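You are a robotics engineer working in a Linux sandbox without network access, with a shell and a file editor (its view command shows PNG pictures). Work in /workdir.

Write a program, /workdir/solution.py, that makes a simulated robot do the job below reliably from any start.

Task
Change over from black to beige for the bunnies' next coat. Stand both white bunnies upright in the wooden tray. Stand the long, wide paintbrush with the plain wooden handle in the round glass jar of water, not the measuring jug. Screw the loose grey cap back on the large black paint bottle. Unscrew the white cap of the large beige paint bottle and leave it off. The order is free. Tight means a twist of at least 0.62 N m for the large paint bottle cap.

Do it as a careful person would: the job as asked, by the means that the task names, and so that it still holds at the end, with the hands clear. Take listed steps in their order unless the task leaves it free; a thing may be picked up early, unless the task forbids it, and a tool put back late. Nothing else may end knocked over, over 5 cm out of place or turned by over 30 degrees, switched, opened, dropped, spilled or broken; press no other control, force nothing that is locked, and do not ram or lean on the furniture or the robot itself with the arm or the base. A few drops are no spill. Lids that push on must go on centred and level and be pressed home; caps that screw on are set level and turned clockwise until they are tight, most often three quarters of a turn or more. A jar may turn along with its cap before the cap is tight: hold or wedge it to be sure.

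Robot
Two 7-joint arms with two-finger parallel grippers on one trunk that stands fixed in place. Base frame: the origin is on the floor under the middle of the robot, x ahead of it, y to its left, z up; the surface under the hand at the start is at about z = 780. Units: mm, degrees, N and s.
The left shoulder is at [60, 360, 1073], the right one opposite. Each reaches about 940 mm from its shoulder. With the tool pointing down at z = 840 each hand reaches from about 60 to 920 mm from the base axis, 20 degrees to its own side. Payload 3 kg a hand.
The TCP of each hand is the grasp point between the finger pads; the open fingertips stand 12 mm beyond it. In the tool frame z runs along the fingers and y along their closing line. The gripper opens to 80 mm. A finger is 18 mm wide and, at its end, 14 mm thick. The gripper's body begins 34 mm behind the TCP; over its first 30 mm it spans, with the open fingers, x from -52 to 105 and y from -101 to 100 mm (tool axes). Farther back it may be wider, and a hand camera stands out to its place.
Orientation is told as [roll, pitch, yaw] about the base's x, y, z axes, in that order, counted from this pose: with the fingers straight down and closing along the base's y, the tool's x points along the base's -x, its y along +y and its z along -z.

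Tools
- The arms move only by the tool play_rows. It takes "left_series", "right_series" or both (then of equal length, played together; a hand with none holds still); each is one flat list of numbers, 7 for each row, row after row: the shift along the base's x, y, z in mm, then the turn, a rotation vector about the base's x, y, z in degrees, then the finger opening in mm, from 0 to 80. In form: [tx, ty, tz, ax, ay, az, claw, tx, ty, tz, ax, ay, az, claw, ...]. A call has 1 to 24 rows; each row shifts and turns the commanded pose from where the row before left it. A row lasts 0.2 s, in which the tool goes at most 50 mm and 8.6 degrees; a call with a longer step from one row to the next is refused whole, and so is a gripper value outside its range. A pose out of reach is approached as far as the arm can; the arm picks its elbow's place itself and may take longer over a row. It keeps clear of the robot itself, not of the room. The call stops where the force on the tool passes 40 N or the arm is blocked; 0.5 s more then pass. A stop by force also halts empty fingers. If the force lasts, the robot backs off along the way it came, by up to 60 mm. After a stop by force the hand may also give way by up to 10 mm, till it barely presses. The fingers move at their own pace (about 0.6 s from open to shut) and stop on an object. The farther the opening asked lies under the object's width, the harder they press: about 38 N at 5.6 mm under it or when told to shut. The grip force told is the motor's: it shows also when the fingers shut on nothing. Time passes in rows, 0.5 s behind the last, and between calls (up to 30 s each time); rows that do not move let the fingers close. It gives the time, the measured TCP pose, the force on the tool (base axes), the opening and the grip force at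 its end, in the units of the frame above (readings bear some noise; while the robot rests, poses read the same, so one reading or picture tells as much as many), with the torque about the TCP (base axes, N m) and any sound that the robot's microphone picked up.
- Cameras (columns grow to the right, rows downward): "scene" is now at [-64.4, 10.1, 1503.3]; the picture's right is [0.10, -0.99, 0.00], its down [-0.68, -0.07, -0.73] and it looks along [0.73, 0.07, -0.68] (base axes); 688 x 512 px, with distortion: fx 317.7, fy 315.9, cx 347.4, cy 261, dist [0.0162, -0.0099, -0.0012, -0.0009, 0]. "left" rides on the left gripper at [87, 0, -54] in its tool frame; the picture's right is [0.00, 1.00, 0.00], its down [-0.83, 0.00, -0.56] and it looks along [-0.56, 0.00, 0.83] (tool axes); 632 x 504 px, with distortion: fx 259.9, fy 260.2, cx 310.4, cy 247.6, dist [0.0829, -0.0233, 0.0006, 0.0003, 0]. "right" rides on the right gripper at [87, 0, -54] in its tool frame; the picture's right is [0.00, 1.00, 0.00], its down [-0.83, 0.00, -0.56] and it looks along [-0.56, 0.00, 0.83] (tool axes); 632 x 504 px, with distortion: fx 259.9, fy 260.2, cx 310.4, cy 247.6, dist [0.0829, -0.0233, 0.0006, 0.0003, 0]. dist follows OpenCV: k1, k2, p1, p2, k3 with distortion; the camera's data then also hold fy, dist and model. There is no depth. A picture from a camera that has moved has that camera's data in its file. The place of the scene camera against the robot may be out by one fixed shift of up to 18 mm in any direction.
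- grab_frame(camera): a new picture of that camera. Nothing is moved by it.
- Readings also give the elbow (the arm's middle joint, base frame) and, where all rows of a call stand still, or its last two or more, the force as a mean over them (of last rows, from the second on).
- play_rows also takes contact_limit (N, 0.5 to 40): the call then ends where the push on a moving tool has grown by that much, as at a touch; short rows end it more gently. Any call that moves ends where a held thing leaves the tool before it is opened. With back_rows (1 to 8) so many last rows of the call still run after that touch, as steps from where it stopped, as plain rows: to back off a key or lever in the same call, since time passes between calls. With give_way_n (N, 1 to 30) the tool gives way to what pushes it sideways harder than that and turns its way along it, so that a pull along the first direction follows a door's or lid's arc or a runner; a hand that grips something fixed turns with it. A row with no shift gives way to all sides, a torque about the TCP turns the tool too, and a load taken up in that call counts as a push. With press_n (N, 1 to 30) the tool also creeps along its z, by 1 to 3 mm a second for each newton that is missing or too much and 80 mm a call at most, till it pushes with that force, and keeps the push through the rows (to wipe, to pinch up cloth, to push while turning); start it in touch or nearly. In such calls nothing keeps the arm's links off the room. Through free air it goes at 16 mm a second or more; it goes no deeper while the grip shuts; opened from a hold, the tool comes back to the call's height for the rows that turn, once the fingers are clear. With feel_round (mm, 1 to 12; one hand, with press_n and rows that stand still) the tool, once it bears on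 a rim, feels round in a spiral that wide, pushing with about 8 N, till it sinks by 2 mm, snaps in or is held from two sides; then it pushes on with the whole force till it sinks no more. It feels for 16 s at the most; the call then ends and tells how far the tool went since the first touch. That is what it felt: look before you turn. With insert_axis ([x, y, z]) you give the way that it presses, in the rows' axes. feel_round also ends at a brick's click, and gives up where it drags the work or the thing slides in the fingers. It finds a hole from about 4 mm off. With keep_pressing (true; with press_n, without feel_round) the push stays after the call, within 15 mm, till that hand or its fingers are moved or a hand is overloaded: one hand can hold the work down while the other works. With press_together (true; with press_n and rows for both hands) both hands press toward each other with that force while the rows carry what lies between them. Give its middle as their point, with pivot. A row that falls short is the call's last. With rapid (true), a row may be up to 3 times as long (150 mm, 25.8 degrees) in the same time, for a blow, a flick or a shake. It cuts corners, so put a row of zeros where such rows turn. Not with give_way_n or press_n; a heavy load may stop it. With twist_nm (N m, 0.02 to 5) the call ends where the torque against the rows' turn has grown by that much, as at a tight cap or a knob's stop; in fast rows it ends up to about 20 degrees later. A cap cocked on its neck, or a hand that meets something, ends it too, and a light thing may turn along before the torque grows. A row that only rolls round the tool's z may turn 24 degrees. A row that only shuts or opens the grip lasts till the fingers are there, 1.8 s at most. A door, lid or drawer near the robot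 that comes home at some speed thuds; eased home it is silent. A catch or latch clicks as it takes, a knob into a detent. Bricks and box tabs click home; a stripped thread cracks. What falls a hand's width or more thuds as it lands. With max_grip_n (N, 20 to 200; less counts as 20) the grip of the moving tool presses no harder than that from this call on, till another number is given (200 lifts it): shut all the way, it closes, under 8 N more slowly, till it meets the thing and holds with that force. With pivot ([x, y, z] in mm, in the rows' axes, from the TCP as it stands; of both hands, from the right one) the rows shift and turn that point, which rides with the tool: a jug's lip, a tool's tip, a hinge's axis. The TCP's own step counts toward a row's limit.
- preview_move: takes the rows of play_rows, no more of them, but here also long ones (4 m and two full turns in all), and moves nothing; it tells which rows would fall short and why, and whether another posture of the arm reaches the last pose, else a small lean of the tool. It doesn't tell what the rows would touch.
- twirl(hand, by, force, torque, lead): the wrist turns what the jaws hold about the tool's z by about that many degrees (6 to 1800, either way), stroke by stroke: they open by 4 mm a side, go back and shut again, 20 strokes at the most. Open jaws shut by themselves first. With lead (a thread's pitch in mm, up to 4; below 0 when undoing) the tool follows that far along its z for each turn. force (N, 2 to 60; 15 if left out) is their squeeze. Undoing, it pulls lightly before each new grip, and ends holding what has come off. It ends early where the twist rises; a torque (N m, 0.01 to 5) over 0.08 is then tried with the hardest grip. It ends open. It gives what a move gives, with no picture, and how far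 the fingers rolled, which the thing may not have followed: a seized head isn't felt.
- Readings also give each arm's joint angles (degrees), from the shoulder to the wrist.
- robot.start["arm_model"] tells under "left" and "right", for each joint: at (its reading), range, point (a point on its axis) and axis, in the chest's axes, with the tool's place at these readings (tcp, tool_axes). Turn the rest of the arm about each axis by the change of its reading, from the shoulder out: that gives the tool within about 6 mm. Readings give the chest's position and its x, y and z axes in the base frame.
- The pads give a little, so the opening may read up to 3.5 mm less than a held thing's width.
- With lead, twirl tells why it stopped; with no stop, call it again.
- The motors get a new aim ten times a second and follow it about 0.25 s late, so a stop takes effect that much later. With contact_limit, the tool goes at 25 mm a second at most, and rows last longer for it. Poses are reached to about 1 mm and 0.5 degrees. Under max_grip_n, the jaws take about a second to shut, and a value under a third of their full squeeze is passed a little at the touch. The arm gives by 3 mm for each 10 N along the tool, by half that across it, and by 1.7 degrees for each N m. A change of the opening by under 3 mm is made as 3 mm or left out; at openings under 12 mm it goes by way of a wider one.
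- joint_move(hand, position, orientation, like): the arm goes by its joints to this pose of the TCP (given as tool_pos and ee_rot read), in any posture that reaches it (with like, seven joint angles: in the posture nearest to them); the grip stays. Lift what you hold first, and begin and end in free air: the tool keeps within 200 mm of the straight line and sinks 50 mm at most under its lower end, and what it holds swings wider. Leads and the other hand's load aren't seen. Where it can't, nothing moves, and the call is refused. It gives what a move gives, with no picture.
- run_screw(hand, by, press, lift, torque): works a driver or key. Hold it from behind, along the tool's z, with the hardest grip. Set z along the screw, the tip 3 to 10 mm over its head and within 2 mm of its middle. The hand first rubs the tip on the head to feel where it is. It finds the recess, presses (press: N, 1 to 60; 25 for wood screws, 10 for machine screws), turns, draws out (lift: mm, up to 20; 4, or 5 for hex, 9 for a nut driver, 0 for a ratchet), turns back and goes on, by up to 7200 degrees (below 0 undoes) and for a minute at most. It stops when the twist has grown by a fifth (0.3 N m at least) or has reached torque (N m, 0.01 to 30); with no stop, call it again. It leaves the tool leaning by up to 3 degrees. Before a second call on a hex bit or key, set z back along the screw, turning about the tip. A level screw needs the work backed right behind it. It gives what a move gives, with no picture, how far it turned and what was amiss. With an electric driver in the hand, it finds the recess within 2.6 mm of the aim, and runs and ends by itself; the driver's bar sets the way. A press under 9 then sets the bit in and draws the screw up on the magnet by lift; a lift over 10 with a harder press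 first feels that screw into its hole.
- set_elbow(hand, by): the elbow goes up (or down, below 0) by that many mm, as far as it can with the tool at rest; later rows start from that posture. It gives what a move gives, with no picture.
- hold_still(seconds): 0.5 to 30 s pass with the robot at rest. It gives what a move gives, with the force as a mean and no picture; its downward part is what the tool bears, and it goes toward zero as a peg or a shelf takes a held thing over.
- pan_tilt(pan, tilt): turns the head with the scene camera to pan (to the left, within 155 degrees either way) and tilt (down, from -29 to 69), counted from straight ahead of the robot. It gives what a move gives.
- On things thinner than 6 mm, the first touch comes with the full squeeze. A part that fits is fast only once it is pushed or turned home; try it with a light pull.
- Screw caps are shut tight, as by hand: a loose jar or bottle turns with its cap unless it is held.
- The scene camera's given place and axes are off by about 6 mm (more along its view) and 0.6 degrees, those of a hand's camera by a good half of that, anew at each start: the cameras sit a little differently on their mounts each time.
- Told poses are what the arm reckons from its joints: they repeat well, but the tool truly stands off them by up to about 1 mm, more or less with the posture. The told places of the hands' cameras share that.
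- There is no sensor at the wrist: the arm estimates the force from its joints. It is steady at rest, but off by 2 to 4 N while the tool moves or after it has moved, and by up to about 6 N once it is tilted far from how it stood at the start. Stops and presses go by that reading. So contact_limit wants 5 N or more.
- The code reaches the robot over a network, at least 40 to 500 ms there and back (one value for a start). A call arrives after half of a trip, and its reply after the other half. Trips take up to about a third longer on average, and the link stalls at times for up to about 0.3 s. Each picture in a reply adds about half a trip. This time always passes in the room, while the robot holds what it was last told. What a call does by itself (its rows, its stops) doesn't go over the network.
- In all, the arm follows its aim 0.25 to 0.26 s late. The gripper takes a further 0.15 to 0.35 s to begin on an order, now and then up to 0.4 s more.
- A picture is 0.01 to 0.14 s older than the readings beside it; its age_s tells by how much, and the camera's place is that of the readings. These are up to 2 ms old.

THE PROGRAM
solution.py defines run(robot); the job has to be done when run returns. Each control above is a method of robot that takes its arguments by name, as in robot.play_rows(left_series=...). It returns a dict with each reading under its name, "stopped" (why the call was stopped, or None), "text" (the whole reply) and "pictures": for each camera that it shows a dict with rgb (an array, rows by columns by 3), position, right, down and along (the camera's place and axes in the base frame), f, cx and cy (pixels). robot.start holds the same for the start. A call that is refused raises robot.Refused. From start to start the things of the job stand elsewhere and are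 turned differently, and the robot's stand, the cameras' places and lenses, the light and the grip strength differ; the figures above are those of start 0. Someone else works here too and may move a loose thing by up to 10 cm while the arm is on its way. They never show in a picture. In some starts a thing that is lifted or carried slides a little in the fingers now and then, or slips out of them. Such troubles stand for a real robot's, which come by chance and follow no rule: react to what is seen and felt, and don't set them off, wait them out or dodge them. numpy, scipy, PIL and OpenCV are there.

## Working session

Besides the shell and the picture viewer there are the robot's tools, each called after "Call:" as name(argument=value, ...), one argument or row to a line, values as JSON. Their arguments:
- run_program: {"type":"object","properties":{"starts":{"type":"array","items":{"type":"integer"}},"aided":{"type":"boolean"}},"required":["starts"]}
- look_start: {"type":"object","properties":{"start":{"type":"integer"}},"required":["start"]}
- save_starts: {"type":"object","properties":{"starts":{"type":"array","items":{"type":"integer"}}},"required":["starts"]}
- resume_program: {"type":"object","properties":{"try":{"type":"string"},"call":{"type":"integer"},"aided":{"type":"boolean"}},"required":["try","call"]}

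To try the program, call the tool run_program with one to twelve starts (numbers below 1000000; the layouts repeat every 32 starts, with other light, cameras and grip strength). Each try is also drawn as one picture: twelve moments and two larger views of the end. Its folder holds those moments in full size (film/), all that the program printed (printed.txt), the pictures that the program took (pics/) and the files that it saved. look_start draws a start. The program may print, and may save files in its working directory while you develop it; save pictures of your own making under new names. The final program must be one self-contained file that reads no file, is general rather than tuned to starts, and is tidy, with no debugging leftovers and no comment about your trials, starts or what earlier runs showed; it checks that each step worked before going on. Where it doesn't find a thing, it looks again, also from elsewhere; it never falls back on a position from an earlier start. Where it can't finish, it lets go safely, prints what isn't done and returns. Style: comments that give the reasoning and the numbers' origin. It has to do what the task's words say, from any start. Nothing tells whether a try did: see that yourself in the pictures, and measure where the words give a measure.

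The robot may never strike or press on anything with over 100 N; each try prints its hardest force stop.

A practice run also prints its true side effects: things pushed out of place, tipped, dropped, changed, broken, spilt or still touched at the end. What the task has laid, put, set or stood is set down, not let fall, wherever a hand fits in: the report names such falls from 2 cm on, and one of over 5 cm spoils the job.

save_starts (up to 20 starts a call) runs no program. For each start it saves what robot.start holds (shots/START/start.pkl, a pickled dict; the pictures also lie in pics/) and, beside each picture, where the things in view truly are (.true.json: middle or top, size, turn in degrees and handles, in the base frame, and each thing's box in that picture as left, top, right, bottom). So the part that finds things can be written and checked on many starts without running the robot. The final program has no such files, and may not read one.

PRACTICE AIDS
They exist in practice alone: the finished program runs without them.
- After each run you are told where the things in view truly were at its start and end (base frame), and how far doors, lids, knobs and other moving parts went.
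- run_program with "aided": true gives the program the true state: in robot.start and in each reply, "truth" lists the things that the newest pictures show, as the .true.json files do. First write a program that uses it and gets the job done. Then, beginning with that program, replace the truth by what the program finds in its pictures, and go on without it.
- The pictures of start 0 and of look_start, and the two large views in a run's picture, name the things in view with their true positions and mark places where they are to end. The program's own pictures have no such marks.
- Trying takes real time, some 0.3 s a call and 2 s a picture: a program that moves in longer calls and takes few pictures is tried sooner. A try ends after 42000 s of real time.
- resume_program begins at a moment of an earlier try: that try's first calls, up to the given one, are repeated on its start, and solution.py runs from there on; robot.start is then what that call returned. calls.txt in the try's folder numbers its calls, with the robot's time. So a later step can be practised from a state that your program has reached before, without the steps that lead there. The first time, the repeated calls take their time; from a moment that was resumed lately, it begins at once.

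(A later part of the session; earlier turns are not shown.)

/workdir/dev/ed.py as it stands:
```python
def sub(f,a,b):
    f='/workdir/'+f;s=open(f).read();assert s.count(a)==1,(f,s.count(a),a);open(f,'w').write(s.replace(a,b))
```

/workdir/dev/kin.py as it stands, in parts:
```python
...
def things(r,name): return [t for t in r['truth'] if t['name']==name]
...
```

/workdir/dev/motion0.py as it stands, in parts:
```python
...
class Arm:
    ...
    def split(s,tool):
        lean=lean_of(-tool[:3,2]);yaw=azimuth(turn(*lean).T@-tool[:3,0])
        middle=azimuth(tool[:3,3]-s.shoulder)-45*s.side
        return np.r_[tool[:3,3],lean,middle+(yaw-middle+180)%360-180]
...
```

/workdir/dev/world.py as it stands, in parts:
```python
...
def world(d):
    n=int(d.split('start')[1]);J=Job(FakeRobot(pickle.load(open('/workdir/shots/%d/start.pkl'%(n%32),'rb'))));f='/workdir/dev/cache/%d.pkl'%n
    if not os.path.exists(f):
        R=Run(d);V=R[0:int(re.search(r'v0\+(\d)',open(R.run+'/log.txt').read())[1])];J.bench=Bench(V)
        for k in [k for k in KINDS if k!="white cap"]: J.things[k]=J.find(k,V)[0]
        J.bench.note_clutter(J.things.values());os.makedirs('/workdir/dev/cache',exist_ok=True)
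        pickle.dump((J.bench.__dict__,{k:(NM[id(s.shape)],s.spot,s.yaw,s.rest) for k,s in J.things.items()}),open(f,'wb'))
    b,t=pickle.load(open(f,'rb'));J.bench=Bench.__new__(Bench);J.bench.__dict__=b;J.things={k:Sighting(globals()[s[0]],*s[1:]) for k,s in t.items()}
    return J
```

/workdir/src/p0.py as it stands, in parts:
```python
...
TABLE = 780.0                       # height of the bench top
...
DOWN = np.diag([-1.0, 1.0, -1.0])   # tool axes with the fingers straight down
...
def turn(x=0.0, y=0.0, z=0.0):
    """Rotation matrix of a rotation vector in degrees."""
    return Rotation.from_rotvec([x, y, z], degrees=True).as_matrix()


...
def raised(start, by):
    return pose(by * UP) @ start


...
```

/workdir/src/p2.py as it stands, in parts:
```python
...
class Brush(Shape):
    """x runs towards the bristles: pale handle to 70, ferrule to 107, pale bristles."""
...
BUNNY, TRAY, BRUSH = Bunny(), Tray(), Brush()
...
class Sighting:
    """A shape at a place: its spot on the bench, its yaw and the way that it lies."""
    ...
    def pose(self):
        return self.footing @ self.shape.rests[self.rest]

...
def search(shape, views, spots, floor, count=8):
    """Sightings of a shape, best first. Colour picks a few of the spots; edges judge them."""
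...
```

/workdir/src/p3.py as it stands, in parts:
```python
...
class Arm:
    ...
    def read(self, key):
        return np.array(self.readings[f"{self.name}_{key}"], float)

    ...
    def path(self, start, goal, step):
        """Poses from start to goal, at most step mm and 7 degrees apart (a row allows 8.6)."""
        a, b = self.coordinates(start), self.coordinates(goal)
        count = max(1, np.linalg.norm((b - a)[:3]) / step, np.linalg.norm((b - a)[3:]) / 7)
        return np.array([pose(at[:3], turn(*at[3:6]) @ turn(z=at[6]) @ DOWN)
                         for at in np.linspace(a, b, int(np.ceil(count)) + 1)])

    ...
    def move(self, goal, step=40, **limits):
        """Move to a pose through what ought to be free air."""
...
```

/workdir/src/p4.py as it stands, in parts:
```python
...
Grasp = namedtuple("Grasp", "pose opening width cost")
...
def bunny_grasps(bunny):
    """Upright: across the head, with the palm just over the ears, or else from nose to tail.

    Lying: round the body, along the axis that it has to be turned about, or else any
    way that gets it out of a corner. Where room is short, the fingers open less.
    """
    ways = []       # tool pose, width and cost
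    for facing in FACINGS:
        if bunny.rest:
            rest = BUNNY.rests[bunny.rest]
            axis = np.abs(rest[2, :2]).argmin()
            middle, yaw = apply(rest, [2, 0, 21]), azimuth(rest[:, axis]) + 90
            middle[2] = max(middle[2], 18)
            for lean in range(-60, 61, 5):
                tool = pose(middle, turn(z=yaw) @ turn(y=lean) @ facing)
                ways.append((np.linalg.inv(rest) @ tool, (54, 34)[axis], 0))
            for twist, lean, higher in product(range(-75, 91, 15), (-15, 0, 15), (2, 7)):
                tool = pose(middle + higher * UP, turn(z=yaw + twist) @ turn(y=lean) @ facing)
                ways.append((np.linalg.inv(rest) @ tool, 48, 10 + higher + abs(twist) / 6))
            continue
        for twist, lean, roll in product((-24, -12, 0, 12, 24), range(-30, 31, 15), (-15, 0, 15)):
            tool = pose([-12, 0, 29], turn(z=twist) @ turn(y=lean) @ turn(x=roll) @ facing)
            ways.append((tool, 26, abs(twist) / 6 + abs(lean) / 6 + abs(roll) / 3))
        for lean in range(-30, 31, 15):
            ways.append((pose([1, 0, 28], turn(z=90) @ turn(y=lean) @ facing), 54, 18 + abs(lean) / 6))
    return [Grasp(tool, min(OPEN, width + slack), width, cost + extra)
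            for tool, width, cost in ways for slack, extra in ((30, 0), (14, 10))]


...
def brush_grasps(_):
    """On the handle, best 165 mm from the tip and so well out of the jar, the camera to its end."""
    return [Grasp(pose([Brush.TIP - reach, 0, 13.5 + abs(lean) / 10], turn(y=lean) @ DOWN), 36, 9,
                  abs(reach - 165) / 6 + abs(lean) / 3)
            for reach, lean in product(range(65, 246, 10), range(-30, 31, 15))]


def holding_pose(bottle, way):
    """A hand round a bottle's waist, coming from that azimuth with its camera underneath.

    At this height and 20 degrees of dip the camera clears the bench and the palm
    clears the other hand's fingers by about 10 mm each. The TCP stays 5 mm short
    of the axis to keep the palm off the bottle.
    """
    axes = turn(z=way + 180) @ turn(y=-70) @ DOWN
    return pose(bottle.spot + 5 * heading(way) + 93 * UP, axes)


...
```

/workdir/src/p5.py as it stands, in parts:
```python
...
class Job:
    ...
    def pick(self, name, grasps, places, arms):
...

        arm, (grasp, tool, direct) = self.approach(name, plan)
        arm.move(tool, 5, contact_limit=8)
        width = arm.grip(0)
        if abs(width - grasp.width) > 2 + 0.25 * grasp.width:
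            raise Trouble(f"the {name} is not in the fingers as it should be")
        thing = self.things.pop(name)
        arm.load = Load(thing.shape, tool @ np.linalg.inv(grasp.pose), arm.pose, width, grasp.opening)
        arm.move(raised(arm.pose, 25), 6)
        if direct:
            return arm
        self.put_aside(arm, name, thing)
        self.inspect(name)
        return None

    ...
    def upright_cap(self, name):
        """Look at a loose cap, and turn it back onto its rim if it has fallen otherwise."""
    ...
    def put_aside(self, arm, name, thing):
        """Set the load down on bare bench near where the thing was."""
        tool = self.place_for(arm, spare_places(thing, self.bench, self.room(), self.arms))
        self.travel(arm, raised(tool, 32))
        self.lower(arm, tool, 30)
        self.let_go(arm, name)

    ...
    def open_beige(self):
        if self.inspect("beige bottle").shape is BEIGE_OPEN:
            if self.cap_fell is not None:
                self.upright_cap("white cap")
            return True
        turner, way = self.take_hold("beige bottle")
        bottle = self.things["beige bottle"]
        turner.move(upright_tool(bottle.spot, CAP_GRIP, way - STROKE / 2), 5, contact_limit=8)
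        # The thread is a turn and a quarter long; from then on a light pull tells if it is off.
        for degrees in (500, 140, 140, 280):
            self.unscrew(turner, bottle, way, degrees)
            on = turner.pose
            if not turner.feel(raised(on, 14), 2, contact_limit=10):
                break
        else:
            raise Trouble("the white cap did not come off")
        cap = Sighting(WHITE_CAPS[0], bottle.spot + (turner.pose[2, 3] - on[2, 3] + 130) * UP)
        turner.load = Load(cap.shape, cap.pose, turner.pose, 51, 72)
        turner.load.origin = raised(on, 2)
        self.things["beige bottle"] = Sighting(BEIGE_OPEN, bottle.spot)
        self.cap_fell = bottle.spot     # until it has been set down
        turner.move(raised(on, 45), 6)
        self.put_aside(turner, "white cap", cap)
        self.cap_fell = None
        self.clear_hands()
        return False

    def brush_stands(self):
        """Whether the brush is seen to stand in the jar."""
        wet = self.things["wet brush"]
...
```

Call:
run_program(
  starts=[165,142,157,155,164,151,148,149,138,136],
  aided=true,
)

```text
start 165: the program ran to its end; ended at 265 s after 113 calls; force stops 0; side effects: none; picture: runs/030_start165/film.png
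truly, at the start (base frame, mm): bunny figurine middle [517.0, 263.0, 810.0], turned -72.0 degrees; wooden tray top [339.0, 423.0, 785.0], turned 103.0 degrees; bunny figurine middle [672.0, 135.0, 792.0], turned -52.0 degrees; wide flat paintbrush middle [535.0, -256.0, 785.0], turned 82.0 degrees; rinse jar middle [302.0, -138.0, 828.0], turned -124.0 degrees; large paint bottle middle [577.0, -48.0, 851.0], turned -113.0 degrees; large paint bottle middle [298.0, -11.0, 851.0], turned 110.0 degrees; paint cup middle [625.0, -270.0, 798.0], turned -90.0 degrees; paint cup middle [645.0, -195.0, 798.0], turned -90.0 degrees; small paint bottle cap middle [810.0, -315.0, 865.0], turned -76.0 degrees; paint cup middle [663.0, -118.0, 798.0], turned -90.0 degrees; small paint bottle cap middle [818.0, -383.0, 865.0], turned -91.0 degrees; wooden stir stick middle [725.0, -350.0, 781.0], turned -86.0 degrees; large paint bottle cap middle [420.0, -150.0, 792.0], turned -90.0 degrees; small paint bottle middle [810.0, -315.0, 823.0], turned -76.0 degrees; wooden stir stick middle [747.0, -362.0, 781.0], turned -93.0 degrees
truly, at the end (base frame, mm): bunny figurine middle [354.0, 364.0, 815.0], turned -6.0 degrees; wooden tray top [339.0, 423.0, 785.0], turned 103.0 degrees; bunny figurine middle [342.0, 484.0, 815.0], turned 22.0 degrees; wide flat paintbrush middle [535.0, -256.0, 785.0], turned 82.0 degrees; rinse jar middle [302.0, -138.0, 828.0], turned -124.0 degrees; large paint bottle middle [577.0, -48.0, 851.0], turned -113.0 degrees; large paint bottle middle [298.0, -11.0, 851.0], turned 110.0 degrees; wooden tray middle [339.0, 423.0, 791.0], turned 103.0 degrees; banding wheel plate middle [600.0, 495.0, 820.0], turned to 0.0 degrees (shut 0.0, open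 360.0); banding wheel middle [600.0, 495.0, 797.0], turned -90.0 degrees; cleaning rag middle [583.0, -587.0, 781.0], its own corners [[491.0, -508.0, 781.0], [503.0, -675.0, 781.0], [670.0, -664.0, 783.0], [658.0, -498.0, 781.0]], 100% lying open; fine paintbrush middle [753.0, -529.0, 862.0], turned 153.0 degrees; craft dryer middle [630.0, 694.0, 809.0], turned -135.0 degrees; small flat paintbrush middle [772.0, -549.0, 866.0], turned -98.0 degrees; paint cup middle [625.0, -270.0, 798.0], turned -90.0 degrees; medium flat paintbrush middle [789.0, -516.0, 875.0], turned 23.0 degrees
truly, parts that move: banding wheel plate turns from 0 (shut) to 360 (open) degrees: 0 at the start, 0 to 0 on the way, 0 at the end; craft dryer switch slides from 0 (shut) to 12 (open) mm: 0 at the start, 0 to 0 on the way, 0 at the end
t123 [513. 275.] 25:27 35:37 45:11
t234 [425. 171.] 25:11
time 265 cpu 49 pictures 25

start 142: the program ran to its end; ended at 230 s after 100 calls; force stops 0; side effects: none; picture: runs/030_start142/film.png
truly, at the start (base frame, mm): bunny figurine middle [759.0, -44.0, 810.0], turned -170.0 degrees; wooden tray top [417.0, 373.0, 785.0], turned -90.0 degrees; bunny figurine middle [616.0, 109.0, 810.0], turned 73.0 degrees; wide flat paintbrush middle [635.0, -306.0, 785.0], turned 82.0 degrees; rinse jar middle [369.0, -545.0, 828.0], turned 83.0 degrees; large paint bottle middle [677.0, -98.0, 851.0], turned -113.0 degrees; large paint bottle middle [378.0, 106.0, 851.0], turned -92.0 degrees; large paint bottle cap middle [520.0, -200.0, 792.0], turned -90.0 degrees; large paint bottle cap middle [378.0, 106.0, 919.0], turned -92.0 degrees; paint cup middle [725.0, -320.0, 798.0], turned -90.0 degrees; paint cup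 middle [745.0, -245.0, 798.0], turned -90.0 degrees; lower palette sheet middle [727.0, 90.0, 780.0], its own corners [[605.0, 226.0, 783.0], [618.0, -39.0, 781.0], [842.0, -41.0, 780.0], [835.0, 239.0, 786.0]], 100% lying open; upper palette sheet middle [731.0, 83.0, 781.0], its own corners [[604.0, 220.0, 783.0], [635.0, -64.0, 785.0], [849.0, -55.0, 784.0], [834.0, 237.0, 787.0]], 100% lying open; paint cup middle [763.0, -168.0, 798.0], turned -90.0 degrees; banding wheel plate middle [700.0, 445.0, 820.0], turned to 0.0 degrees (shut 0.0, open 360.0); small paint bottle cap middle [910.0, -365.0, 865.0], turned -76.0 degrees
truly, at the end (base frame, mm): bunny figurine middle [419.0, 317.0, 815.0], turned 36.0 degrees; wooden tray top [417.0, 373.0, 785.0], turned -90.0 degrees; bunny figurine middle [417.0, 433.0, 815.0], turned 174.0 degrees; wide flat paintbrush middle [635.0, -306.0, 785.0], turned 82.0 degrees; rinse jar middle [369.0, -545.0, 828.0], turned 83.0 degrees; large paint bottle middle [677.0, -98.0, 851.0], turned -113.0 degrees; large paint bottle middle [378.0, 106.0, 851.0], turned -92.0 degrees; wooden tray middle [417.0, 373.0, 791.0], turned -90.0 degrees; banding wheel plate middle [700.0, 445.0, 820.0], turned to 0.0 degrees (shut 0.0, open 360.0); banding wheel middle [700.0, 445.0, 797.0], turned -90.0 degrees; large paint bottle cap middle [378.0, 106.0, 919.0], turned -92.0 degrees; large paint bottle cap middle [520.0, -200.0, 792.0], turned -90.0 degrees; cleaning rag middle [683.0, -637.0, 781.0], its own corners [[591.0, -558.0, 781.0], [603.0, -725.0, 781.0], [770.0, -714.0, 783.0], [758.0, -548.0, 781.0]], 100% lying open; craft dryer middle [730.0, 644.0, 809.0], turned -135.0 degrees
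truly, parts that move: banding wheel plate turns from 0 (shut) to 360 (open) degrees: 0 at the start, 0 to 0 on the way, 0 at the end; craft dryer switch slides from 0 (shut) to 12 (open) mm: 0 at the start, 0 to 0 on the way, 0 at the end
t138 [612.  98.] 25:7
t196 [771. -39.] 25:9
time 230 cpu 40 pictures 21

start 157: the program ran to its end; ended at 220 s after 96 calls; force stops 0; side effects: none; picture: runs/030_start157/film.png
truly, at the start (base frame, mm): bunny figurine middle [728.0, 118.0, 810.0], turned -11.0 degrees; wooden tray top [341.0, 165.0, 785.0], turned -107.0 degrees; bunny figurine middle [558.0, 208.0, 810.0], turned 172.0 degrees; wide flat paintbrush middle [535.0, -306.0, 785.0], turned 82.0 degrees; rinse jar middle [279.0, -541.0, 828.0], turned 70.0 degrees; large paint bottle middle [577.0, -98.0, 851.0], turned -112.0 degrees; large paint bottle middle [309.0, -95.0, 851.0], turned 95.0 degrees; paint cup middle [625.0, -320.0, 798.0], turned -90.0 degrees; fine paintbrush middle [753.0, -579.0, 862.0], turned 153.0 degrees; medium flat paintbrush middle [789.0, -566.0, 875.0], turned 23.0 degrees; small paint bottle cap middle [810.0, -365.0, 865.0], turned -76.0 degrees; small paint bottle cap middle [818.0, -433.0, 865.0], turned -91.0 degrees; lower palette sheet middle [627.0, 91.0, 780.0], its own corners [[505.0, 227.0, 782.0], [518.0, -38.0, 781.0], [742.0, -41.0, 780.0], [735.0, 240.0, 787.0]], 100% lying open; small paint bottle cap middle [810.0, -501.0, 865.0], turned -106.0 degrees; upper palette sheet middle [631.0, 84.0, 781.0], its own corners [[505.0, 221.0, 783.0], [535.0, -63.0, 787.0], [748.0, -54.0, 786.0], [734.0, 238.0, 787.0]], 100% lying open; small flat paintbrush middle [772.0, -599.0, 866.0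], turned -98.0 degrees
truly, at the end (base frame, mm): bunny figurine middle [361.0, 222.0, 815.0], turned 175.0 degrees; wooden tray top [341.0, 165.0, 785.0], turned -107.0 degrees; bunny figurine middle [324.0, 108.0, 815.0], turned 144.0 degrees; wide flat paintbrush middle [535.0, -306.0, 785.0], turned 82.0 degrees; rinse jar middle [279.0, -541.0, 828.0], turned 70.0 degrees; large paint bottle middle [577.0, -98.0, 851.0], turned -112.0 degrees; large paint bottle middle [309.0, -95.0, 851.0], turned 95.0 degrees; banding wheel plate middle [600.0, 445.0, 820.0], turned to 0.0 degrees (shut 0.0, open 360.0); banding wheel middle [600.0, 445.0, 797.0], turned -90.0 degrees; cleaning rag middle [583.0, -637.0, 781.0], its own corners [[491.0, -558.0, 781.0], [503.0, -725.0, 781.0], [670.0, -714.0, 783.0], [658.0, -547.0, 781.0]], 100% lying open; craft dryer middle [630.0, 644.0, 809.0], turned -135.0 degrees; craft dryer switch middle [670.0, 661.0, 829.0], slid to 0.0 (shut 0.0, open 12.0); paint cup middle [625.0, -320.0, 798.0], turned -90.0 degrees; fine paintbrush middle [753.0, -579.0, 862.0], turned 153.0 degrees; large paint bottle cap middle [420.0, -200.0, 792.0], turned -90.0 degrees; small flat paintbrush middle [772.0, -599.0, 866.0], turned -98.0 degrees
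truly, parts that move: banding wheel plate turns from 0 (shut) to 360 (open) degrees: 0 at the start, 0 to 0 on the way, 0 at the end; craft dryer switch slides from 0 (shut) to 12 (open) mm: 0 at the start, 0 to 0 on the way, 0 at the end
t127 [572. 206.] 25:9
t186 [716. 120.] 25:9
time 220 cpu 40 pictures 21

start 155: the program ran to its end; ended at 203 s after 90 calls; force stops 0; side effects: none; picture: runs/030_start155/film.png
truly, at the start (base frame, mm): bunny figurine middle [690.0, 220.0, 810.0], turned -49.0 degrees; wooden tray top [474.0, 298.0, 785.0], turned 83.0 degrees; bunny figurine middle [771.0, 207.0, 810.0], turned -79.0 degrees; wide flat paintbrush middle [685.0, -306.0, 785.0], turned 82.0 degrees; rinse jar middle [570.0, -530.0, 828.0], turned -117.0 degrees; large paint bottle middle [727.0, -98.0, 851.0], turned -112.0 degrees; large paint bottle middle [539.0, -38.0, 851.0], turned -98.0 degrees; large paint bottle cap middle [539.0, -38.0, 919.0], turned -98.0 degrees; large paint bottle cap middle [570.0, -200.0, 792.0], turned -90.0 degrees; wooden tray middle [474.0, 298.0, 791.0], turned 83.0 degrees; paint cup middle [775.0, -320.0, 798.0], turned -90.0 degrees; paint cup middle [795.0, -245.0, 798.0], turned -90.0 degrees; banding wheel plate middle [750.0, 445.0, 820.0], turned to 0.0 degrees (shut 0.0, open 360.0); paint cup middle [813.0, -168.0, 798.0], turned -90.0 degrees
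truly, at the end (base frame, mm): bunny figurine middle [467.0, 238.0, 815.0], turned 175.0 degrees; wooden tray top [474.0, 298.0, 785.0], turned 83.0 degrees; bunny figurine middle [481.0, 358.0, 815.0], turned -155.0 degrees; wide flat paintbrush middle [685.0, -306.0, 785.0], turned 82.0 degrees; rinse jar middle [570.0, -530.0, 828.0], turned -117.0 degrees; large paint bottle middle [727.0, -98.0, 851.0], turned -112.0 degrees; large paint bottle middle [539.0, -38.0, 851.0], turned -98.0 degrees; wooden tray middle [474.0, 298.0, 791.0], turned 83.0 degrees; banding wheel plate middle [750.0, 445.0, 820.0], turned to 0.0 degrees (shut 0.0, open 360.0); large paint bottle cap middle [570.0, -200.0, 792.0], turned -90.0 degrees; banding wheel middle [750.0, 445.0, 797.0], turned -90.0 degrees
truly, parts that move: banding wheel plate turns from 0 (shut) to 360 (open) degrees: 0 at the start, 0 to 0 on the way, 0 at the end; glue gun trigger turns from 0 (shut) to 22 (open) degrees: -0 at the start, -0 to -0 on the way, -0 at the end; glue gun switch slides from 0 (shut) to 10 (open) mm: 0 at the start, 0 to 0 on the way, 0 at the end
t116 [680. 229.] 25:9
t171 [767. 219.] 25:9
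time 203 cpu 37 pictures 21

start 164: the program ran to its end; ended at 213 s after 89 calls; force stops 0; side effects: none; picture: runs/030_start164/film.png
truly, at the start (base frame, mm): bunny figurine middle [677.0, 252.0, 810.0], turned -164.0 degrees; wooden tray top [500.0, 294.0, 785.0], turned -75.0 degrees; bunny figurine middle [721.0, 110.0, 810.0], turned -62.0 degrees; wide flat paintbrush middle [685.0, -256.0, 785.0], turned 82.0 degrees; rinse jar middle [546.0, -267.0, 828.0], turned 15.0 degrees; large paint bottle middle [727.0, -48.0, 851.0], turned -112.0 degrees; large paint bottle middle [415.0, -143.0, 851.0], turned -141.0 degrees; large paint bottle cap middle [415.0, -143.0, 919.0], turned -141.0 degrees; large paint bottle cap middle [570.0, -150.0, 792.0], turned -90.0 degrees; wooden tray middle [500.0, 294.0, 791.0], turned -75.0 degrees; lower palette sheet middle [777.0, 140.0, 780.0], its own corners [[655.0, 276.0, 781.0], [668.0, 11.0, 781.0], [892.0, 9.0, 780.0], [885.0, 289.0, 787.0]], 100% lying open; upper palette sheet middle [781.0, 133.0, 781.0], its own corners [[654.0, 270.0, 781.0], [685.0, -13.0, 787.0], [899.0, -4.0, 785.0], [884.0, 288.0, 787.0]], 100% lying open; banding wheel plate middle [750.0, 495.0, 820.0], turned to 0.0 degrees (shut 0.0, open 360.0); paint cup middle [775.0, -270.0, 798.0], turned -90.0 degrees; banding wheel middle [750.0, 495.0, 797.0], turned -90.0 degrees
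truly, at the end (base frame, mm): bunny figurine middle [519.0, 239.0, 815.0], turned 4.0 degrees; wooden tray top [500.0, 294.0, 785.0], turned -75.0 degrees; bunny figurine middle [485.0, 351.0, 815.0], turned -126.0 degrees; wide flat paintbrush middle [685.0, -256.0, 785.0], turned 82.0 degrees; rinse jar middle [546.0, -267.0, 828.0], turned 15.0 degrees; large paint bottle middle [727.0, -48.0, 851.0], turned -112.0 degrees; large paint bottle middle [415.0, -143.0, 851.0], turned -141.0 degrees; wooden tray middle [500.0, 294.0, 791.0], turned -75.0 degrees; large paint bottle cap middle [415.0, -143.0, 919.0], turned -141.0 degrees; banding wheel plate middle [750.0, 495.0, 820.0], turned to 0.0 degrees (shut 0.0, open 360.0); banding wheel middle [750.0, 495.0, 797.0], turned -90.0 degrees; cleaning rag middle [733.0, -587.0, 781.0], its own corners [[641.0, -508.0, 781.0], [653.0, -675.0, 781.0], [820.0, -664.0, 783.0], [808.0, -497.0, 781.0]], 100% lying open
truly, parts that move: banding wheel plate turns from 0 (shut) to 360 (open) degrees: 0 at the start, 0 to 0 on the way, 0 at the end
t126 [689. 256.] 25:9
t183 [715. 121.] 25:9
time 213 cpu 37 pictures 21

start 151: the program ran to its end; ended at 211 s after 89 calls; force stops 0; side effects: none; picture: runs/030_start151/film.png
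truly, at the start (base frame, mm): bunny figurine middle [510.0, 167.0, 810.0], turned 47.0 degrees; wooden tray top [369.0, 371.0, 785.0], turned -172.0 degrees; bunny figurine middle [623.0, 82.0, 810.0], turned 108.0 degrees; wide flat paintbrush middle [535.0, -306.0, 785.0], turned 82.0 degrees; rinse jar middle [345.0, -420.0, 828.0], turned 143.0 degrees; large paint bottle middle [577.0, -98.0, 851.0], turned -113.0 degrees; large paint bottle middle [376.0, -72.0, 851.0], turned -49.0 degrees; large paint bottle cap middle [376.0, -72.0, 919.0], turned -49.0 degrees; paint cup middle [625.0, -320.0, 798.0], turned -90.0 degrees; paint cup middle [645.0, -245.0, 798.0], turned -90.0 degrees; small paint bottle cap middle [810.0, -365.0, 865.0], turned -76.0 degrees; lower palette sheet middle [627.0, 90.0, 780.0], its own corners [[505.0, 226.0, 783.0], [518.0, -39.0, 781.0], [742.0, -41.0, 780.0], [735.0, 239.0, 786.0]], 100% lying open; upper palette sheet middle [631.0, 83.0, 781.0], its own corners [[505.0, 220.0, 782.0], [535.0, -63.0, 787.0], [749.0, -55.0, 785.0], [734.0, 237.0, 787.0]], 100% lying open; paint cup middle [663.0, -168.0, 798.0], turned -90.0 degrees; large paint bottle cap middle [420.0, -200.0, 792.0], turned -90.0 degrees; small paint bottle cap middle [818.0, -433.0, 865.0], turned -91.0 degrees
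truly, at the end (base frame, mm): bunny figurine middle [429.0, 382.0, 815.0], turned 114.0 degrees; wooden tray top [369.0, 371.0, 785.0], turned -172.0 degrees; bunny figurine middle [310.0, 362.0, 815.0], turned 174.0 degrees; wide flat paintbrush middle [535.0, -306.0, 785.0], turned 82.0 degrees; rinse jar middle [345.0, -420.0, 828.0], turned 143.0 degrees; large paint bottle middle [577.0, -98.0, 851.0], turned -113.0 degrees; large paint bottle middle [376.0, -72.0, 851.0], turned -49.0 degrees; wooden tray middle [369.0, 371.0, 791.0], turned -172.0 degrees; banding wheel plate middle [600.0, 445.0, 820.0], turned to 0.0 degrees (shut 0.0, open 360.0); banding wheel middle [600.0, 445.0, 797.0], turned -90.0 degrees; cleaning rag middle [583.0, -637.0, 781.0], its own corners [[491.0, -558.0, 781.0], [503.0, -725.0, 781.0], [670.0, -714.0, 783.0], [658.0, -548.0, 781.0]], 100% lying open; craft dryer middle [630.0, 644.0, 809.0], turned -135.0 degrees; craft dryer switch middle [671.0, 661.0, 829.0], slid to 0.0 (shut 0.0, open 12.0); paint cup middle [625.0, -320.0, 798.0], turned -90.0 degrees; fine paintbrush middle [753.0, -579.0, 862.0], turned 153.0 degrees; large paint bottle cap middle [420.0, -200.0, 792.0], turned -90.0 degrees
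truly, parts that move: banding wheel plate turns from 0 (shut) to 360 (open) degrees: 0 at the start, 0 to 0 on the way, 0 at the end; craft dryer switch slides from 0 (shut) to 12 (open) mm: 0 at the start, 0 to 0 on the way, 0 at the end
t129 [501. 157.] 25:9
t182 [628.  72.] 25:9
time 211 cpu 43 pictures 21

start 148: the program ran to its end; ended at 212 s after 92 calls; force stops 0; side effects: none; picture: runs/030_start148/film.png
truly, at the start (base frame, mm): bunny figurine middle [767.0, 132.0, 810.0], turned 39.0 degrees; wooden tray top [418.0, 332.0, 785.0], turned 105.0 degrees; bunny figurine middle [609.0, 139.0, 810.0], turned -125.0 degrees; wide flat paintbrush middle [635.0, -306.0, 785.0], turned 82.0 degrees; rinse jar middle [486.0, -480.0, 828.0], turned -101.0 degrees; large paint bottle middle [677.0, -98.0, 851.0], turned -112.0 degrees; large paint bottle middle [385.0, -171.0, 851.0], turned 1.0 degrees; large paint bottle cap middle [385.0, -171.0, 919.0], turned 1.0 degrees; large paint bottle cap middle [520.0, -200.0, 792.0], turned -90.0 degrees; lower palette sheet middle [727.0, 90.0, 780.0], its own corners [[605.0, 226.0, 783.0], [618.0, -39.0, 781.0], [842.0, -41.0, 780.0], [835.0, 239.0, 786.0]], 100% lying open; upper palette sheet middle [731.0, 83.0, 781.0], its own corners [[604.0, 220.0, 783.0], [635.0, -63.0, 787.0], [849.0, -54.0, 785.0], [834.0, 238.0, 787.0]], 100% lying open; wooden tray middle [418.0, 332.0, 791.0], turned 105.0 degrees; paint cup middle [725.0, -320.0, 798.0], turned -90.0 degrees; paint cup middle [745.0, -245.0, 798.0], turned -90.0 degrees; banding wheel plate middle [700.0, 445.0, 820.0], turned to 0.0 degrees (shut 0.0, open 360.0); paint cup middle [763.0, -168.0, 798.0], turned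 -90.0 degrees
truly, at the end (base frame, mm): bunny figurine middle [402.0, 390.0, 815.0], turned -154.0 degrees; wooden tray top [418.0, 332.0, 785.0], turned 105.0 degrees; bunny figurine middle [435.0, 274.0, 815.0], turned 174.0 degrees; wide flat paintbrush middle [635.0, -306.0, 785.0], turned 82.0 degrees; rinse jar middle [486.0, -480.0, 828.0], turned -101.0 degrees; large paint bottle middle [677.0, -98.0, 851.0], turned -112.0 degrees; large paint bottle middle [385.0, -171.0, 851.0], turned 1.0 degrees; wooden tray middle [418.0, 332.0, 791.0], turned 105.0 degrees; large paint bottle cap middle [385.0, -171.0, 919.0], turned 1.0 degrees; banding wheel plate middle [700.0, 445.0, 820.0], turned to 0.0 degrees (shut 0.0, open 360.0); banding wheel middle [700.0, 445.0, 797.0], turned -90.0 degrees; large paint bottle cap middle [520.0, -200.0, 792.0], turned -90.0 degrees; cleaning rag middle [683.0, -637.0, 781.0], its own corners [[591.0, -558.0, 781.0], [603.0, -725.0, 781.0], [770.0, -714.0, 783.0], [758.0, -547.0, 781.0]], 100% lying open; craft dryer middle [730.0, 644.0, 809.0], turned -135.0 degrees
truly, parts that move: banding wheel plate turns from 0 (shut) to 360 (open) degrees: 0 at the start, 0 to 0 on the way, 0 at the end
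t126 [615. 149.] 25:9
t181 [758. 123.] 25:9
time 212 cpu 40 pictures 21

start 149: the program ran to its end; ended at 204 s after 86 calls; force stops 0; side effects: none; picture: runs/030_start149/film.png
truly, at the start (base frame, mm): bunny figurine middle [567.0, 294.0, 810.0], turned -177.0 degrees; wooden tray top [434.0, 291.0, 785.0], turned -90.0 degrees; bunny figurine middle [675.0, 100.0, 810.0], turned -29.0 degrees; wide flat paintbrush middle [585.0, -206.0, 785.0], turned 82.0 degrees; rinse jar middle [416.0, -464.0, 828.0], turned 106.0 degrees; large paint bottle middle [627.0, 2.0, 851.0], turned -113.0 degrees; large paint bottle middle [515.0, 26.0, 851.0], turned 63.0 degrees; large paint bottle cap middle [515.0, 26.0, 919.0], turned 63.0 degrees; large paint bottle cap middle [470.0, -100.0, 792.0], turned -90.0 degrees; paint cup middle [675.0, -220.0, 798.0], turned -90.0 degrees; paint cup middle [695.0, -145.0, 798.0], turned -90.0 degrees; paint cup middle [713.0, -68.0, 798.0], turned -90.0 degrees; lower palette sheet middle [677.0, 190.0, 780.0], its own corners [[555.0, 326.0, 781.0], [568.0, 61.0, 781.0], [792.0, 59.0, 780.0], [785.0, 339.0, 786.0]], 100% lying open; upper palette sheet middle [681.0, 183.0, 781.0], its own corners [[554.0, 319.0, 781.0], [586.0, 36.0, 787.0], [799.0, 46.0, 785.0], [783.0, 338.0, 787.0]], 100% lying open; wooden tray middle [434.0, 291.0, 791.0], turned -90.0 degrees
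truly, at the end (base frame, mm): bunny figurine middle [433.0, 230.0, 815.0], turned 172.0 degrees; wooden tray top [434.0, 291.0, 785.0], turned -90.0 degrees; bunny figurine middle [430.0, 352.0, 815.0], turned -142.0 degrees; wide flat paintbrush middle [585.0, -206.0, 785.0], turned 82.0 degrees; rinse jar middle [416.0, -464.0, 828.0], turned 106.0 degrees; large paint bottle middle [627.0, 2.0, 851.0], turned -113.0 degrees; large paint bottle middle [515.0, 26.0, 851.0], turned 63.0 degrees; wooden tray middle [434.0, 291.0, 791.0], turned -90.0 degrees; banding wheel plate middle [650.0, 545.0, 820.0], turned to 0.0 degrees (shut 0.0, open 360.0); cleaning rag middle [633.0, -537.0, 781.0], its own corners [[541.0, -458.0, 781.0], [553.0, -625.0, 781.0], [720.0, -614.0, 783.0], [708.0, -448.0, 781.0]], 100% lying open; banding wheel middle [650.0, 545.0, 797.0], turned -90.0 degrees; fine paintbrush middle [803.0, -479.0, 862.0], turned 153.0 degrees
truly, parts that move: banding wheel plate turns from 0 (shut) to 360 (open) degrees: 0 at the start, 0 to 0 on the way, 0 at the end
t123 [579. 294.] 25:9
t173 [664. 104.] 25:9
time 204 cpu 40 pictures 21

start 138: the program ran to its end; ended at 370 s after 150 calls; force stops 0; side effects: none; picture: runs/030_start138/film.png
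truly, at the start (base frame, mm): bunny figurine middle [634.0, 17.0, 810.0], turned 128.0 degrees; wooden tray top [334.0, 212.0, 785.0], turned -91.0 degrees; bunny figurine middle [688.0, 184.0, 810.0], turned 151.0 degrees; wide flat paintbrush middle [585.0, -356.0, 785.0], turned 82.0 degrees; rinse jar middle [325.0, -542.0, 828.0], turned -164.0 degrees; large paint bottle middle [627.0, -148.0, 851.0], turned -112.0 degrees; large paint bottle middle [463.0, 118.0, 851.0], turned 31.0 degrees; large paint bottle cap middle [463.0, 118.0, 919.0], turned 30.0 degrees; large paint bottle cap middle [470.0, -250.0, 792.0], turned -90.0 degrees; paint cup middle [695.0, -295.0, 798.0], turned -90.0 degrees; paint cup middle [675.0, -370.0, 798.0], turned -90.0 degrees; paint cup middle [713.0, -218.0, 798.0], turned -90.0 degrees; lower palette sheet middle [678.0, 41.0, 780.0], its own corners [[557.0, 178.0, 783.0], [568.0, -87.0, 781.0], [792.0, -90.0, 780.0], [787.0, 190.0, 786.0]], 100% lying open; upper palette sheet middle [682.0, 35.0, 781.0], its own corners [[556.0, 172.0, 783.0], [584.0, -111.0, 787.0], [798.0, -104.0, 785.0], [786.0, 188.0, 786.0]], 100% lying open; small paint bottle cap middle [860.0, -415.0, 865.0], turned -76.0 degrees
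truly, at the end (base frame, mm): bunny figurine middle [334.0, 275.0, 815.0], turned -162.0 degrees; wooden tray top [334.0, 212.0, 785.0], turned -91.0 degrees; bunny figurine middle [334.0, 153.0, 815.0], turned 177.0 degrees; wide flat paintbrush middle [585.0, -356.0, 785.0], turned 82.0 degrees; rinse jar middle [325.0, -542.0, 828.0], turned -164.0 degrees; large paint bottle middle [627.0, -148.0, 851.0], turned -112.0 degrees; large paint bottle middle [463.0, 118.0, 851.0], turned 31.0 degrees; banding wheel plate middle [650.0, 395.0, 820.0], turned to 0.0 degrees (shut 0.0, open 360.0); large paint bottle cap middle [470.0, -250.0, 792.0], turned -90.0 degrees; banding wheel middle [650.0, 395.0, 797.0], turned -90.0 degrees; craft dryer middle [680.0, 594.0, 809.0], turned -135.0 degrees; wooden tray middle [334.0, 212.0, 791.0], turned -91.0 degrees; paint cup middle [675.0, -370.0, 798.0], turned -90.0 degrees; cleaning rag middle [633.0, -687.0, 781.0], its own corners [[541.0, -608.0, 781.0], [553.0, -775.0, 781.0], [720.0, -764.0, 783.0], [708.0, -597.0, 781.0]], 100% lying open; craft dryer switch middle [720.0, 611.0, 829.0], slid to 0.0 (shut 0.0, open 12.0); large paint bottle cap middle [463.0, 118.0, 919.0], turned 30.0 degrees
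truly, parts that move: banding wheel plate turns from 0 (shut) to 360 (open) degrees: 0 at the start, 0 to 0 on the way, 0 at the end; craft dryer switch slides from 0 (shut) to 12 (open) mm: 0 at the start, 0 to 0 on the way, 0 at the end; glue gun trigger turns from 0 (shut) to 22 (open) degrees: -0 at the start, -0 to -0 on the way, -0 at the end; glue gun switch slides from 0 (shut) to 10 (open) mm: 0 at the start, 0 to 0 on the way, 0 at the end
t126 [699. 178.] 25:9
the load slid half out of the left hand
t333 [650.  -9.] 25:9
time 370 cpu 73 pictures 39

start 136: the program ran to its end; ended at 227 s after 93 calls; force stops 1, the hardest at 63 N; side effects: none; picture: runs/030_start136/film.png
truly, at the start (base frame, mm): bunny figurine middle [572.0, 118.0, 810.0], turned -178.0 degrees; wooden tray top [384.0, 193.0, 785.0], turned 68.0 degrees; bunny figurine middle [600.0, 54.0, 810.0], turned 11.0 degrees; wide flat paintbrush middle [585.0, -306.0, 785.0], turned 82.0 degrees; rinse jar middle [409.0, -366.0, 828.0], turned 109.0 degrees; large paint bottle middle [627.0, -98.0, 851.0], turned -113.0 degrees; large paint bottle middle [332.0, -181.0, 851.0], turned -104.0 degrees; large paint bottle cap middle [332.0, -181.0, 919.0], turned -104.0 degrees; large paint bottle cap middle [470.0, -200.0, 792.0], turned -90.0 degrees; lower palette sheet middle [677.0, 90.0, 780.0], its own corners [[555.0, 226.0, 783.0], [568.0, -39.0, 781.0], [792.0, -41.0, 780.0], [785.0, 239.0, 786.0]], 100% lying open; upper palette sheet middle [681.0, 83.0, 781.0], its own corners [[554.0, 220.0, 783.0], [585.0, -64.0, 787.0], [799.0, -54.0, 786.0], [784.0, 238.0, 787.0]], 100% lying open; wooden tray middle [384.0, 193.0, 791.0], turned 68.0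 degrees; paint cup middle [675.0, -320.0, 798.0], turned -90.0 degrees; paint cup middle [695.0, -245.0, 798.0], turned -90.0 degrees
truly, at the end (base frame, mm): bunny figurine middle [360.0, 134.0, 815.0], turned 53.0 degrees; wooden tray top [384.0, 193.0, 785.0], turned 68.0 degrees; bunny figurine middle [406.0, 248.0, 815.0], turned 173.0 degrees; wide flat paintbrush middle [585.0, -306.0, 785.0], turned 82.0 degrees; rinse jar middle [409.0, -366.0, 828.0], turned 109.0 degrees; large paint bottle middle [627.0, -98.0, 851.0], turned -113.0 degrees; large paint bottle middle [332.0, -181.0, 851.0], turned -104.0 degrees; banding wheel plate middle [650.0, 445.0, 820.0], turned to 0.0 degrees (shut 0.0, open 360.0); large paint bottle cap middle [332.0, -181.0, 919.0], turned -104.0 degrees; banding wheel middle [650.0, 445.0, 797.0], turned -90.0 degrees; cleaning rag middle [633.0, -637.0, 781.0], its own corners [[541.0, -558.0, 781.0], [553.0, -725.0, 781.0], [720.0, -714.0, 783.0], [708.0, -548.0, 781.0]], 100% lying open; large paint bottle cap middle [470.0, -200.0, 792.0], turned -90.0 degrees; craft dryer middle [680.0, 644.0, 809.0], turned -135.0 degrees; wooden tray middle [384.0, 193.0, 791.0], turned 68.0 degrees; paint cup middle [675.0, -320.0, 798.0], turned -90.0 degrees; craft dryer switch middle [721.0, 661.0, 829.0], slid to 0.0 (shut 0.0, open 12.0)
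truly, parts that move: banding wheel plate turns from 0 (shut) to 360 (open) degrees: 0 at the start, 0 to 0 on the way, 0 at the end; craft dryer switch slides from 0 (shut) to 12 (open) mm: 0 at the start, 0 to 0 on the way, 0 at the end
t130 [574. 117.] 25:9
t193 [587.  52.] 25:9
time 227 cpu 40 pictures 21
```

```bash
cd /workdir && awk '$1>100' runs/030_start136/log.txt | grep -v "find\|still" | cut -c1-330 | head -24; echo; awk '$1>842 && $1<1085' runs/027_start134/log.txt | grep -E "brush|grasp|grip|TROUBLE|stop" | cut -c1-200; echo; awk '$1>422 && $1<462' runs/027_start93/log.txt | grep -v find | cut -c1-300; grep -v find runs/030_start138/log.txt | grep -B6 TROUBLE | cut -c1-150
```

```text
 102.2   at left 552 127 970 0 -0 0 -25 q 25 7 0 126 0 47 -0
 105.2   at left 553 108 970 0 -0 0 30 q 29 8 -2 124 0 48 56
 105.2 inspect second bunny BUNNY(573 118 780 y189 r0 c0.60 e0.65) err 0.8 -0.5
 105.2 grasp -23 ('left', '1 0 28', 'cost 20')
 119.6   at left 570 131 861 -15 -2 0 -81 q 19 19 4 130 27 25 -82
 125.6       TRUE bunny figurine 569 116 814 yaw -177.0 tilt 15
 125.6    stop left 574.5 116.7 817.6 -14.9 -1.9 0.0 -81.5 | stops so far: 1, the hardest at 63 N stopped in row 2 (left hand): the force on the tool passed its limit at 63 N (the readings are from after the stop); the commanded pose is now the measured one
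 125.6   grip left 43.2 F 45.1 T -0.07
 127.8       TRUE bunny figurine 568 116 838 yaw -177.0 tilt 14
 127.8   SLID BUNNY -2 -4 -4 14 opening 43.2 of 43.2
 127.8    stop left 573.5 116.3 841.5 -14.9 -1.9 0.0 -81.5 | stops so far: 1, the hardest at 63 N
 129.2    stop left 574.7 116.5 842.5 -14.9 -1.8 0.0 -81.6 | stops so far: 1, the hardest at 63 N
 130.5    stop left 574.7 116.5 842.6 -14.9 -1.8 0.0 -81.6 | stops so far: 1, the hardest at 63 N
 132.2       TRUE bunny figurine 569 116 874 yaw -177.0 tilt 14
 132.2    stop left 574.7 116.9 878.1 -14.9 -1.8 0.0 -81.6 | stops so far: 1, the hardest at 63 N
 137.1       TRUE bunny figurine 364 140 875 yaw 55.0 tilt 14
 137.1    stop left 361.5 135.6 878.4 7.7 13.0 -0.0 -209.9 | stops so far: 1, the hardest at 63 N
 139.8       TRUE bunny figurine 364 141 869 yaw 55.0 tilt 14
 139.8    stop left 361.1 136.2 873.0 7.9 12.8 -0.0 -210.4 | stops so far: 1, the hardest at 63 N
 139.8   at left 361 136 873 8 13 -0 -210 q 20 0 16 150 2 44 -176
 142.5       TRUE bunny figurine 364 141 844 yaw 55.0 tilt 14
 142.5    stop left 361.1 136.1 848.1 7.9 12.8 -0.0 -210.4 | stops so far: 1, the hardest at 63 N
 146.9       TRUE bunny figurine 364 141 819 yaw 55.0 tilt 14
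 146.9    stop left 361.3 136.0 822.6 7.7 12.9 -0.0 -209.9 | stops so far: 1, the hardest at 63 N stopped in row 19 (left hand): the force on the tool changed by as much as was asked; the commanded pose now lies on the row's line, as far along as the tool got

 842.3   grip right 8.4 F 42.5 T 0.13
 844.4       TRUE wide flat paintbrush 635 -256 811 yaw 82.0 tilt 1
 844.4 TROUBLE the load slipped out of the right hand
 846.2       TRUE wide flat paintbrush 636 -269 785 yaw 81.0 tilt 37
 846.2    stop right 632.5 -279.9 878.1 -14.8 2.3 0.0 82.4 | stopped in row 5 (right hand): the held thing left the tool; the commanded pose is now the measured one
 892.8   find brush v76+8 BRUSH(634 -270 780 y80 r0 c0.89 e0.78) err -2.5 -1.0 BRUSH(623 -336 780 y262 r0 c0.77 e0.76) err -12.8 -67.0
 946.4   find brush v87+3 BRUSH(634 -269 780 y80 r0 c1.04 e0.80) err -1.5 0.2 BRUSH(627 -325 780 y260 r0 c1.04 e0.63) err -9.0 -56.2
 946.4 inspect brush BRUSH(634 -269 780 y80 r0 c1.04 e0.80) err -1.5 0.2
 946.4 grasp -30 ('right', '-115 0 15', 'cost 18')
 956.9   find brush v90+1 BRUSH(638 -258 780 y81 r0 c1.02 e0.83) err 2.5 -2.2 BRUSH(647 -208 780 y82 r0 c0.73 e0.78) err 10.8 48.2
 956.9 still brush True
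 962.8   grip right 4.6 F 42.2 T 0.1
 962.8 TROUBLE the brush is not in the fingers as it should be
1010.8   find brush v91+8 BRUSH(631 -270 780 y80 r0 c0.89 e0.84) err -3.8 -1.8 BRUSH(620 -335 780 y261 r0 c0.80 e0.72) err -14.5 -66.8
1059.8   find brush v102+3 BRUSH(633 -268 780 y80 r0 c1.05 e0.78) err -1.8 -0.5 BRUSH(626 -315 780 y258 r0 c1.02 e0.63) err -9.2 -47.0
1059.8 inspect brush BRUSH(633 -268 780 y80 r0 c1.05 e0.78) err -1.8 -0.5
1059.8 grasp -46 ('right', '-115 0 15', 'cost 18')
1059.8 grasp -34 ('right', '65 0 14', 'cost 17')
1070.5   find brush v105+1 BRUSH(638 -259 780 y80 r0 c1.05 e0.82) err 1.5 -2.8 BRUSH(648 -204 780 y80 r0 c0.75 e0.74) err 12.0 52.2
1070.5 still brush True
1076.8   grip right 4.6 F 42.2 T 0.07
1076.8 TROUBLE the brush is not in the fingers as it should be

 422.6 grasp -32 ('left', '-3 0 7', 'cost 0')
 461.1 TROUBLE the left hand did not get to its goal: it fell short
 158.8   at left 400 500 1060 0 -0 0 0 q -23 -31 0 151 0 60 -23
 163.1 grasp -13 ('left', '-12 0 29', 'cost 4')
 180.9   at left 649 -4 862 13 8 -0 -58 q 33 48 1 76 -7 70 -22
 180.9 still first bunny True
 187.5       TRUE bunny figurine 635 20 810 yaw 120.0 tilt 1
 187.5   grip left 25.4 F 42.9 T 0.09
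 187.5 TROUBLE the load slid half out of the left hand
```

```bash
cd /workdir && cat > /tmp/e.py <<'E'
import sys;sys.path.insert(0,'/workdir/dev')
from ed import sub
sub('src/p4.py','''        for lean in range(-30, 31, 15):
            ways.append((pose([1, 0, 28], turn(z=90) @ turn(y=lean) @ facing), 54, 18 + abs(lean) / 6))
''','''        # The tail is 14 mm lower than the nose; level fingers would wedge it against the bench.
        for lean in range(-30, 31, 15):
            tool = pose([2, 0, 27], turn(y=14) @ turn(z=90) @ turn(y=lean) @ facing)
            ways.append((tool, 56, 18 + abs(lean) / 6))
''')
s=open('/workdir/src/p4.py').read()
a=s.index('    return [Grasp(pose([Brush.TIP');b=s.index('def holding_pose')
s=s[:a]+'''    return [Grasp(pose([Brush.TIP - reach, 0, 13.5 + abs(lean) / 10], turn(y=lean) @ DOWN), 36,
                  np.interp(reach, [110, 190, 245], [10, 7.5, 4.7]), abs(reach - 165) / 6 + abs(lean) / 3)
            for reach, lean in product(range(65, 246, 10), range(-30, 31, 15))]


'''+s[b:]
open('/workdir/src/p4.py','w').write(s)
sub('src/p5.py','''        arm.move(raised(arm.pose, 25), 6)
''','''        # Paper may cling to a bunny's base. Raised straight up, it drops back where it lay.
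        arm.move(raised(arm.pose, 130 if thing.shape is BUNNY else 25), 6)
''')
sub('src/p5.py','''        self.cap_fell = bottle.spot     # until it has been set down
        turner.move(raised(on, 45), 6)
        self.put_aside(turner, "white cap", cap)
        self.cap_fell = None
''','''        try:
            turner.move(raised(on, 45), 6)
            self.put_aside(turner, "white cap", cap)
        except Trouble:
            self.cap_fell = np.r_[turner.pose[:2, 3], TABLE]
            self.things["white cap"] = Sighting(cap.shape, self.cap_fell)
            raise
''')
sub('src/p5.py','''                self.upright_cap("white cap")
''','''                self.upright_cap("white cap")
            self.cap_fell = None
''')
E
python /tmp/e.py; grep -h "grasp.*'1 0 28'" -A8 runs/0{19,2}*/log.txt | grep -E "grasp|grip|TRUE bunny" | cut -c1-100 | head -20; grep -c "grasp.*'1 0 28'" runs/0{19,2}*/log.txt | grep -v ":0"
cd dev; cat > moved.py <<'E'
import glob,re,sys
for d in sorted(glob.glob('/workdir/runs/0[23]*')):
    try: L=open(d+'/log.txt').read().split('\n')
    except Exception: continue
    last={}
    for i,l in enumerate(L):
        m=re.search(r'inspect (.*?) \w+\((\S+) (\S+)',l)
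        if m:
            p=(float(m[2]),float(m[3]));k=m[1]
            if k in last and any('still %s False'%k in x for x in L[max(0,i-16):i]):
                print(d[-12:],k,last[k],'->',p)
            last[k]=p
E
python moved.py
```

```text
  73.4 grasp -24 ('left', '1 0 28', 'cost 20')
  92.1       TRUE bunny figurine 568 116 813 yaw -176.0 tilt 13
  92.1   grip left 43.7 F 36.4 T -0.14
  94.0       TRUE bunny figurine 567 116 829 yaw -176.0 tilt 14
  95.4       TRUE bunny figurine 567 116 838 yaw -176.0 tilt 13
  96.8       TRUE bunny figurine 567 116 875 yaw -176.0 tilt 13
  90.5 grasp -23 ('left', '1 0 28', 'cost 20')
 109.9       TRUE bunny figurine 568 116 814 yaw -177.0 tilt 15
 109.9   grip left 43.1 F 40.6 T 0.17
 112.0       TRUE bunny figurine 567 116 829 yaw -177.0 tilt 15
 113.5       TRUE bunny figurine 568 116 839 yaw -177.0 tilt 15
 115.0       TRUE bunny figurine 569 116 875 yaw -177.0 tilt 15
 163.7 grasp -52 ('right', '1 0 28', 'cost 18')
 163.7 grasp -44 ('right', '1 0 28', 'cost 18')
 187.7       TRUE bunny figurine 779 -66 814 yaw -55.0 tilt 14
 187.7   grip right 42.9 F 43.9 T 0.15
 189.7       TRUE bunny figurine 777 -66 829 yaw -55.0 tilt 14
 191.1       TRUE bunny figurine 779 -66 839 yaw -55.0 tilt 14
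 192.8       TRUE bunny figurine 778 -66 910 yaw -55.0 tilt 14
runs/019_start8/log.txt:1
runs/020_start40/log.txt:1
runs/020_start49/log.txt:2
/020_start38 brush (636.0, -255.0) -> (660.0, -257.0)
/020_start38 brush (577.0, -216.0) -> (576.0, -214.0)
/020_start53 first bunny (560.0, 292.0) -> (559.0, 291.0)
/021_start41 tray (422.0, 330.0) -> (422.0, 330.0)
/021_start47 brush (634.0, -307.0) -> (676.0, -336.0)
/021_start63 brush (634.0, -206.0) -> (685.0, -162.0)
/023_start78 brush (636.0, -306.0) -> (560.0, -248.0)
/023_start78 brush (560.0, -248.0) -> (560.0, -248.0)
024_start122 brush (536.0, -206.0) -> (482.0, -145.0)
/024_start75 brush (685.0, -205.0) -> (636.0, -143.0)
/024_start98 second bunny (432.0, 147.0) -> (359.0, 146.0)
027_start130 first bunny (570.0, 248.0) -> (570.0, 248.0)
027_start132 brush (685.0, -257.0) -> (652.0, -331.0)
027_start133 first bunny (677.0, 138.0) -> (537.0, 246.0)
027_start134 brush (632.0, -268.0) -> (632.0, -268.0)
/027_start96 white cap (373.0, -100.0) -> (372.0, -100.0)
```

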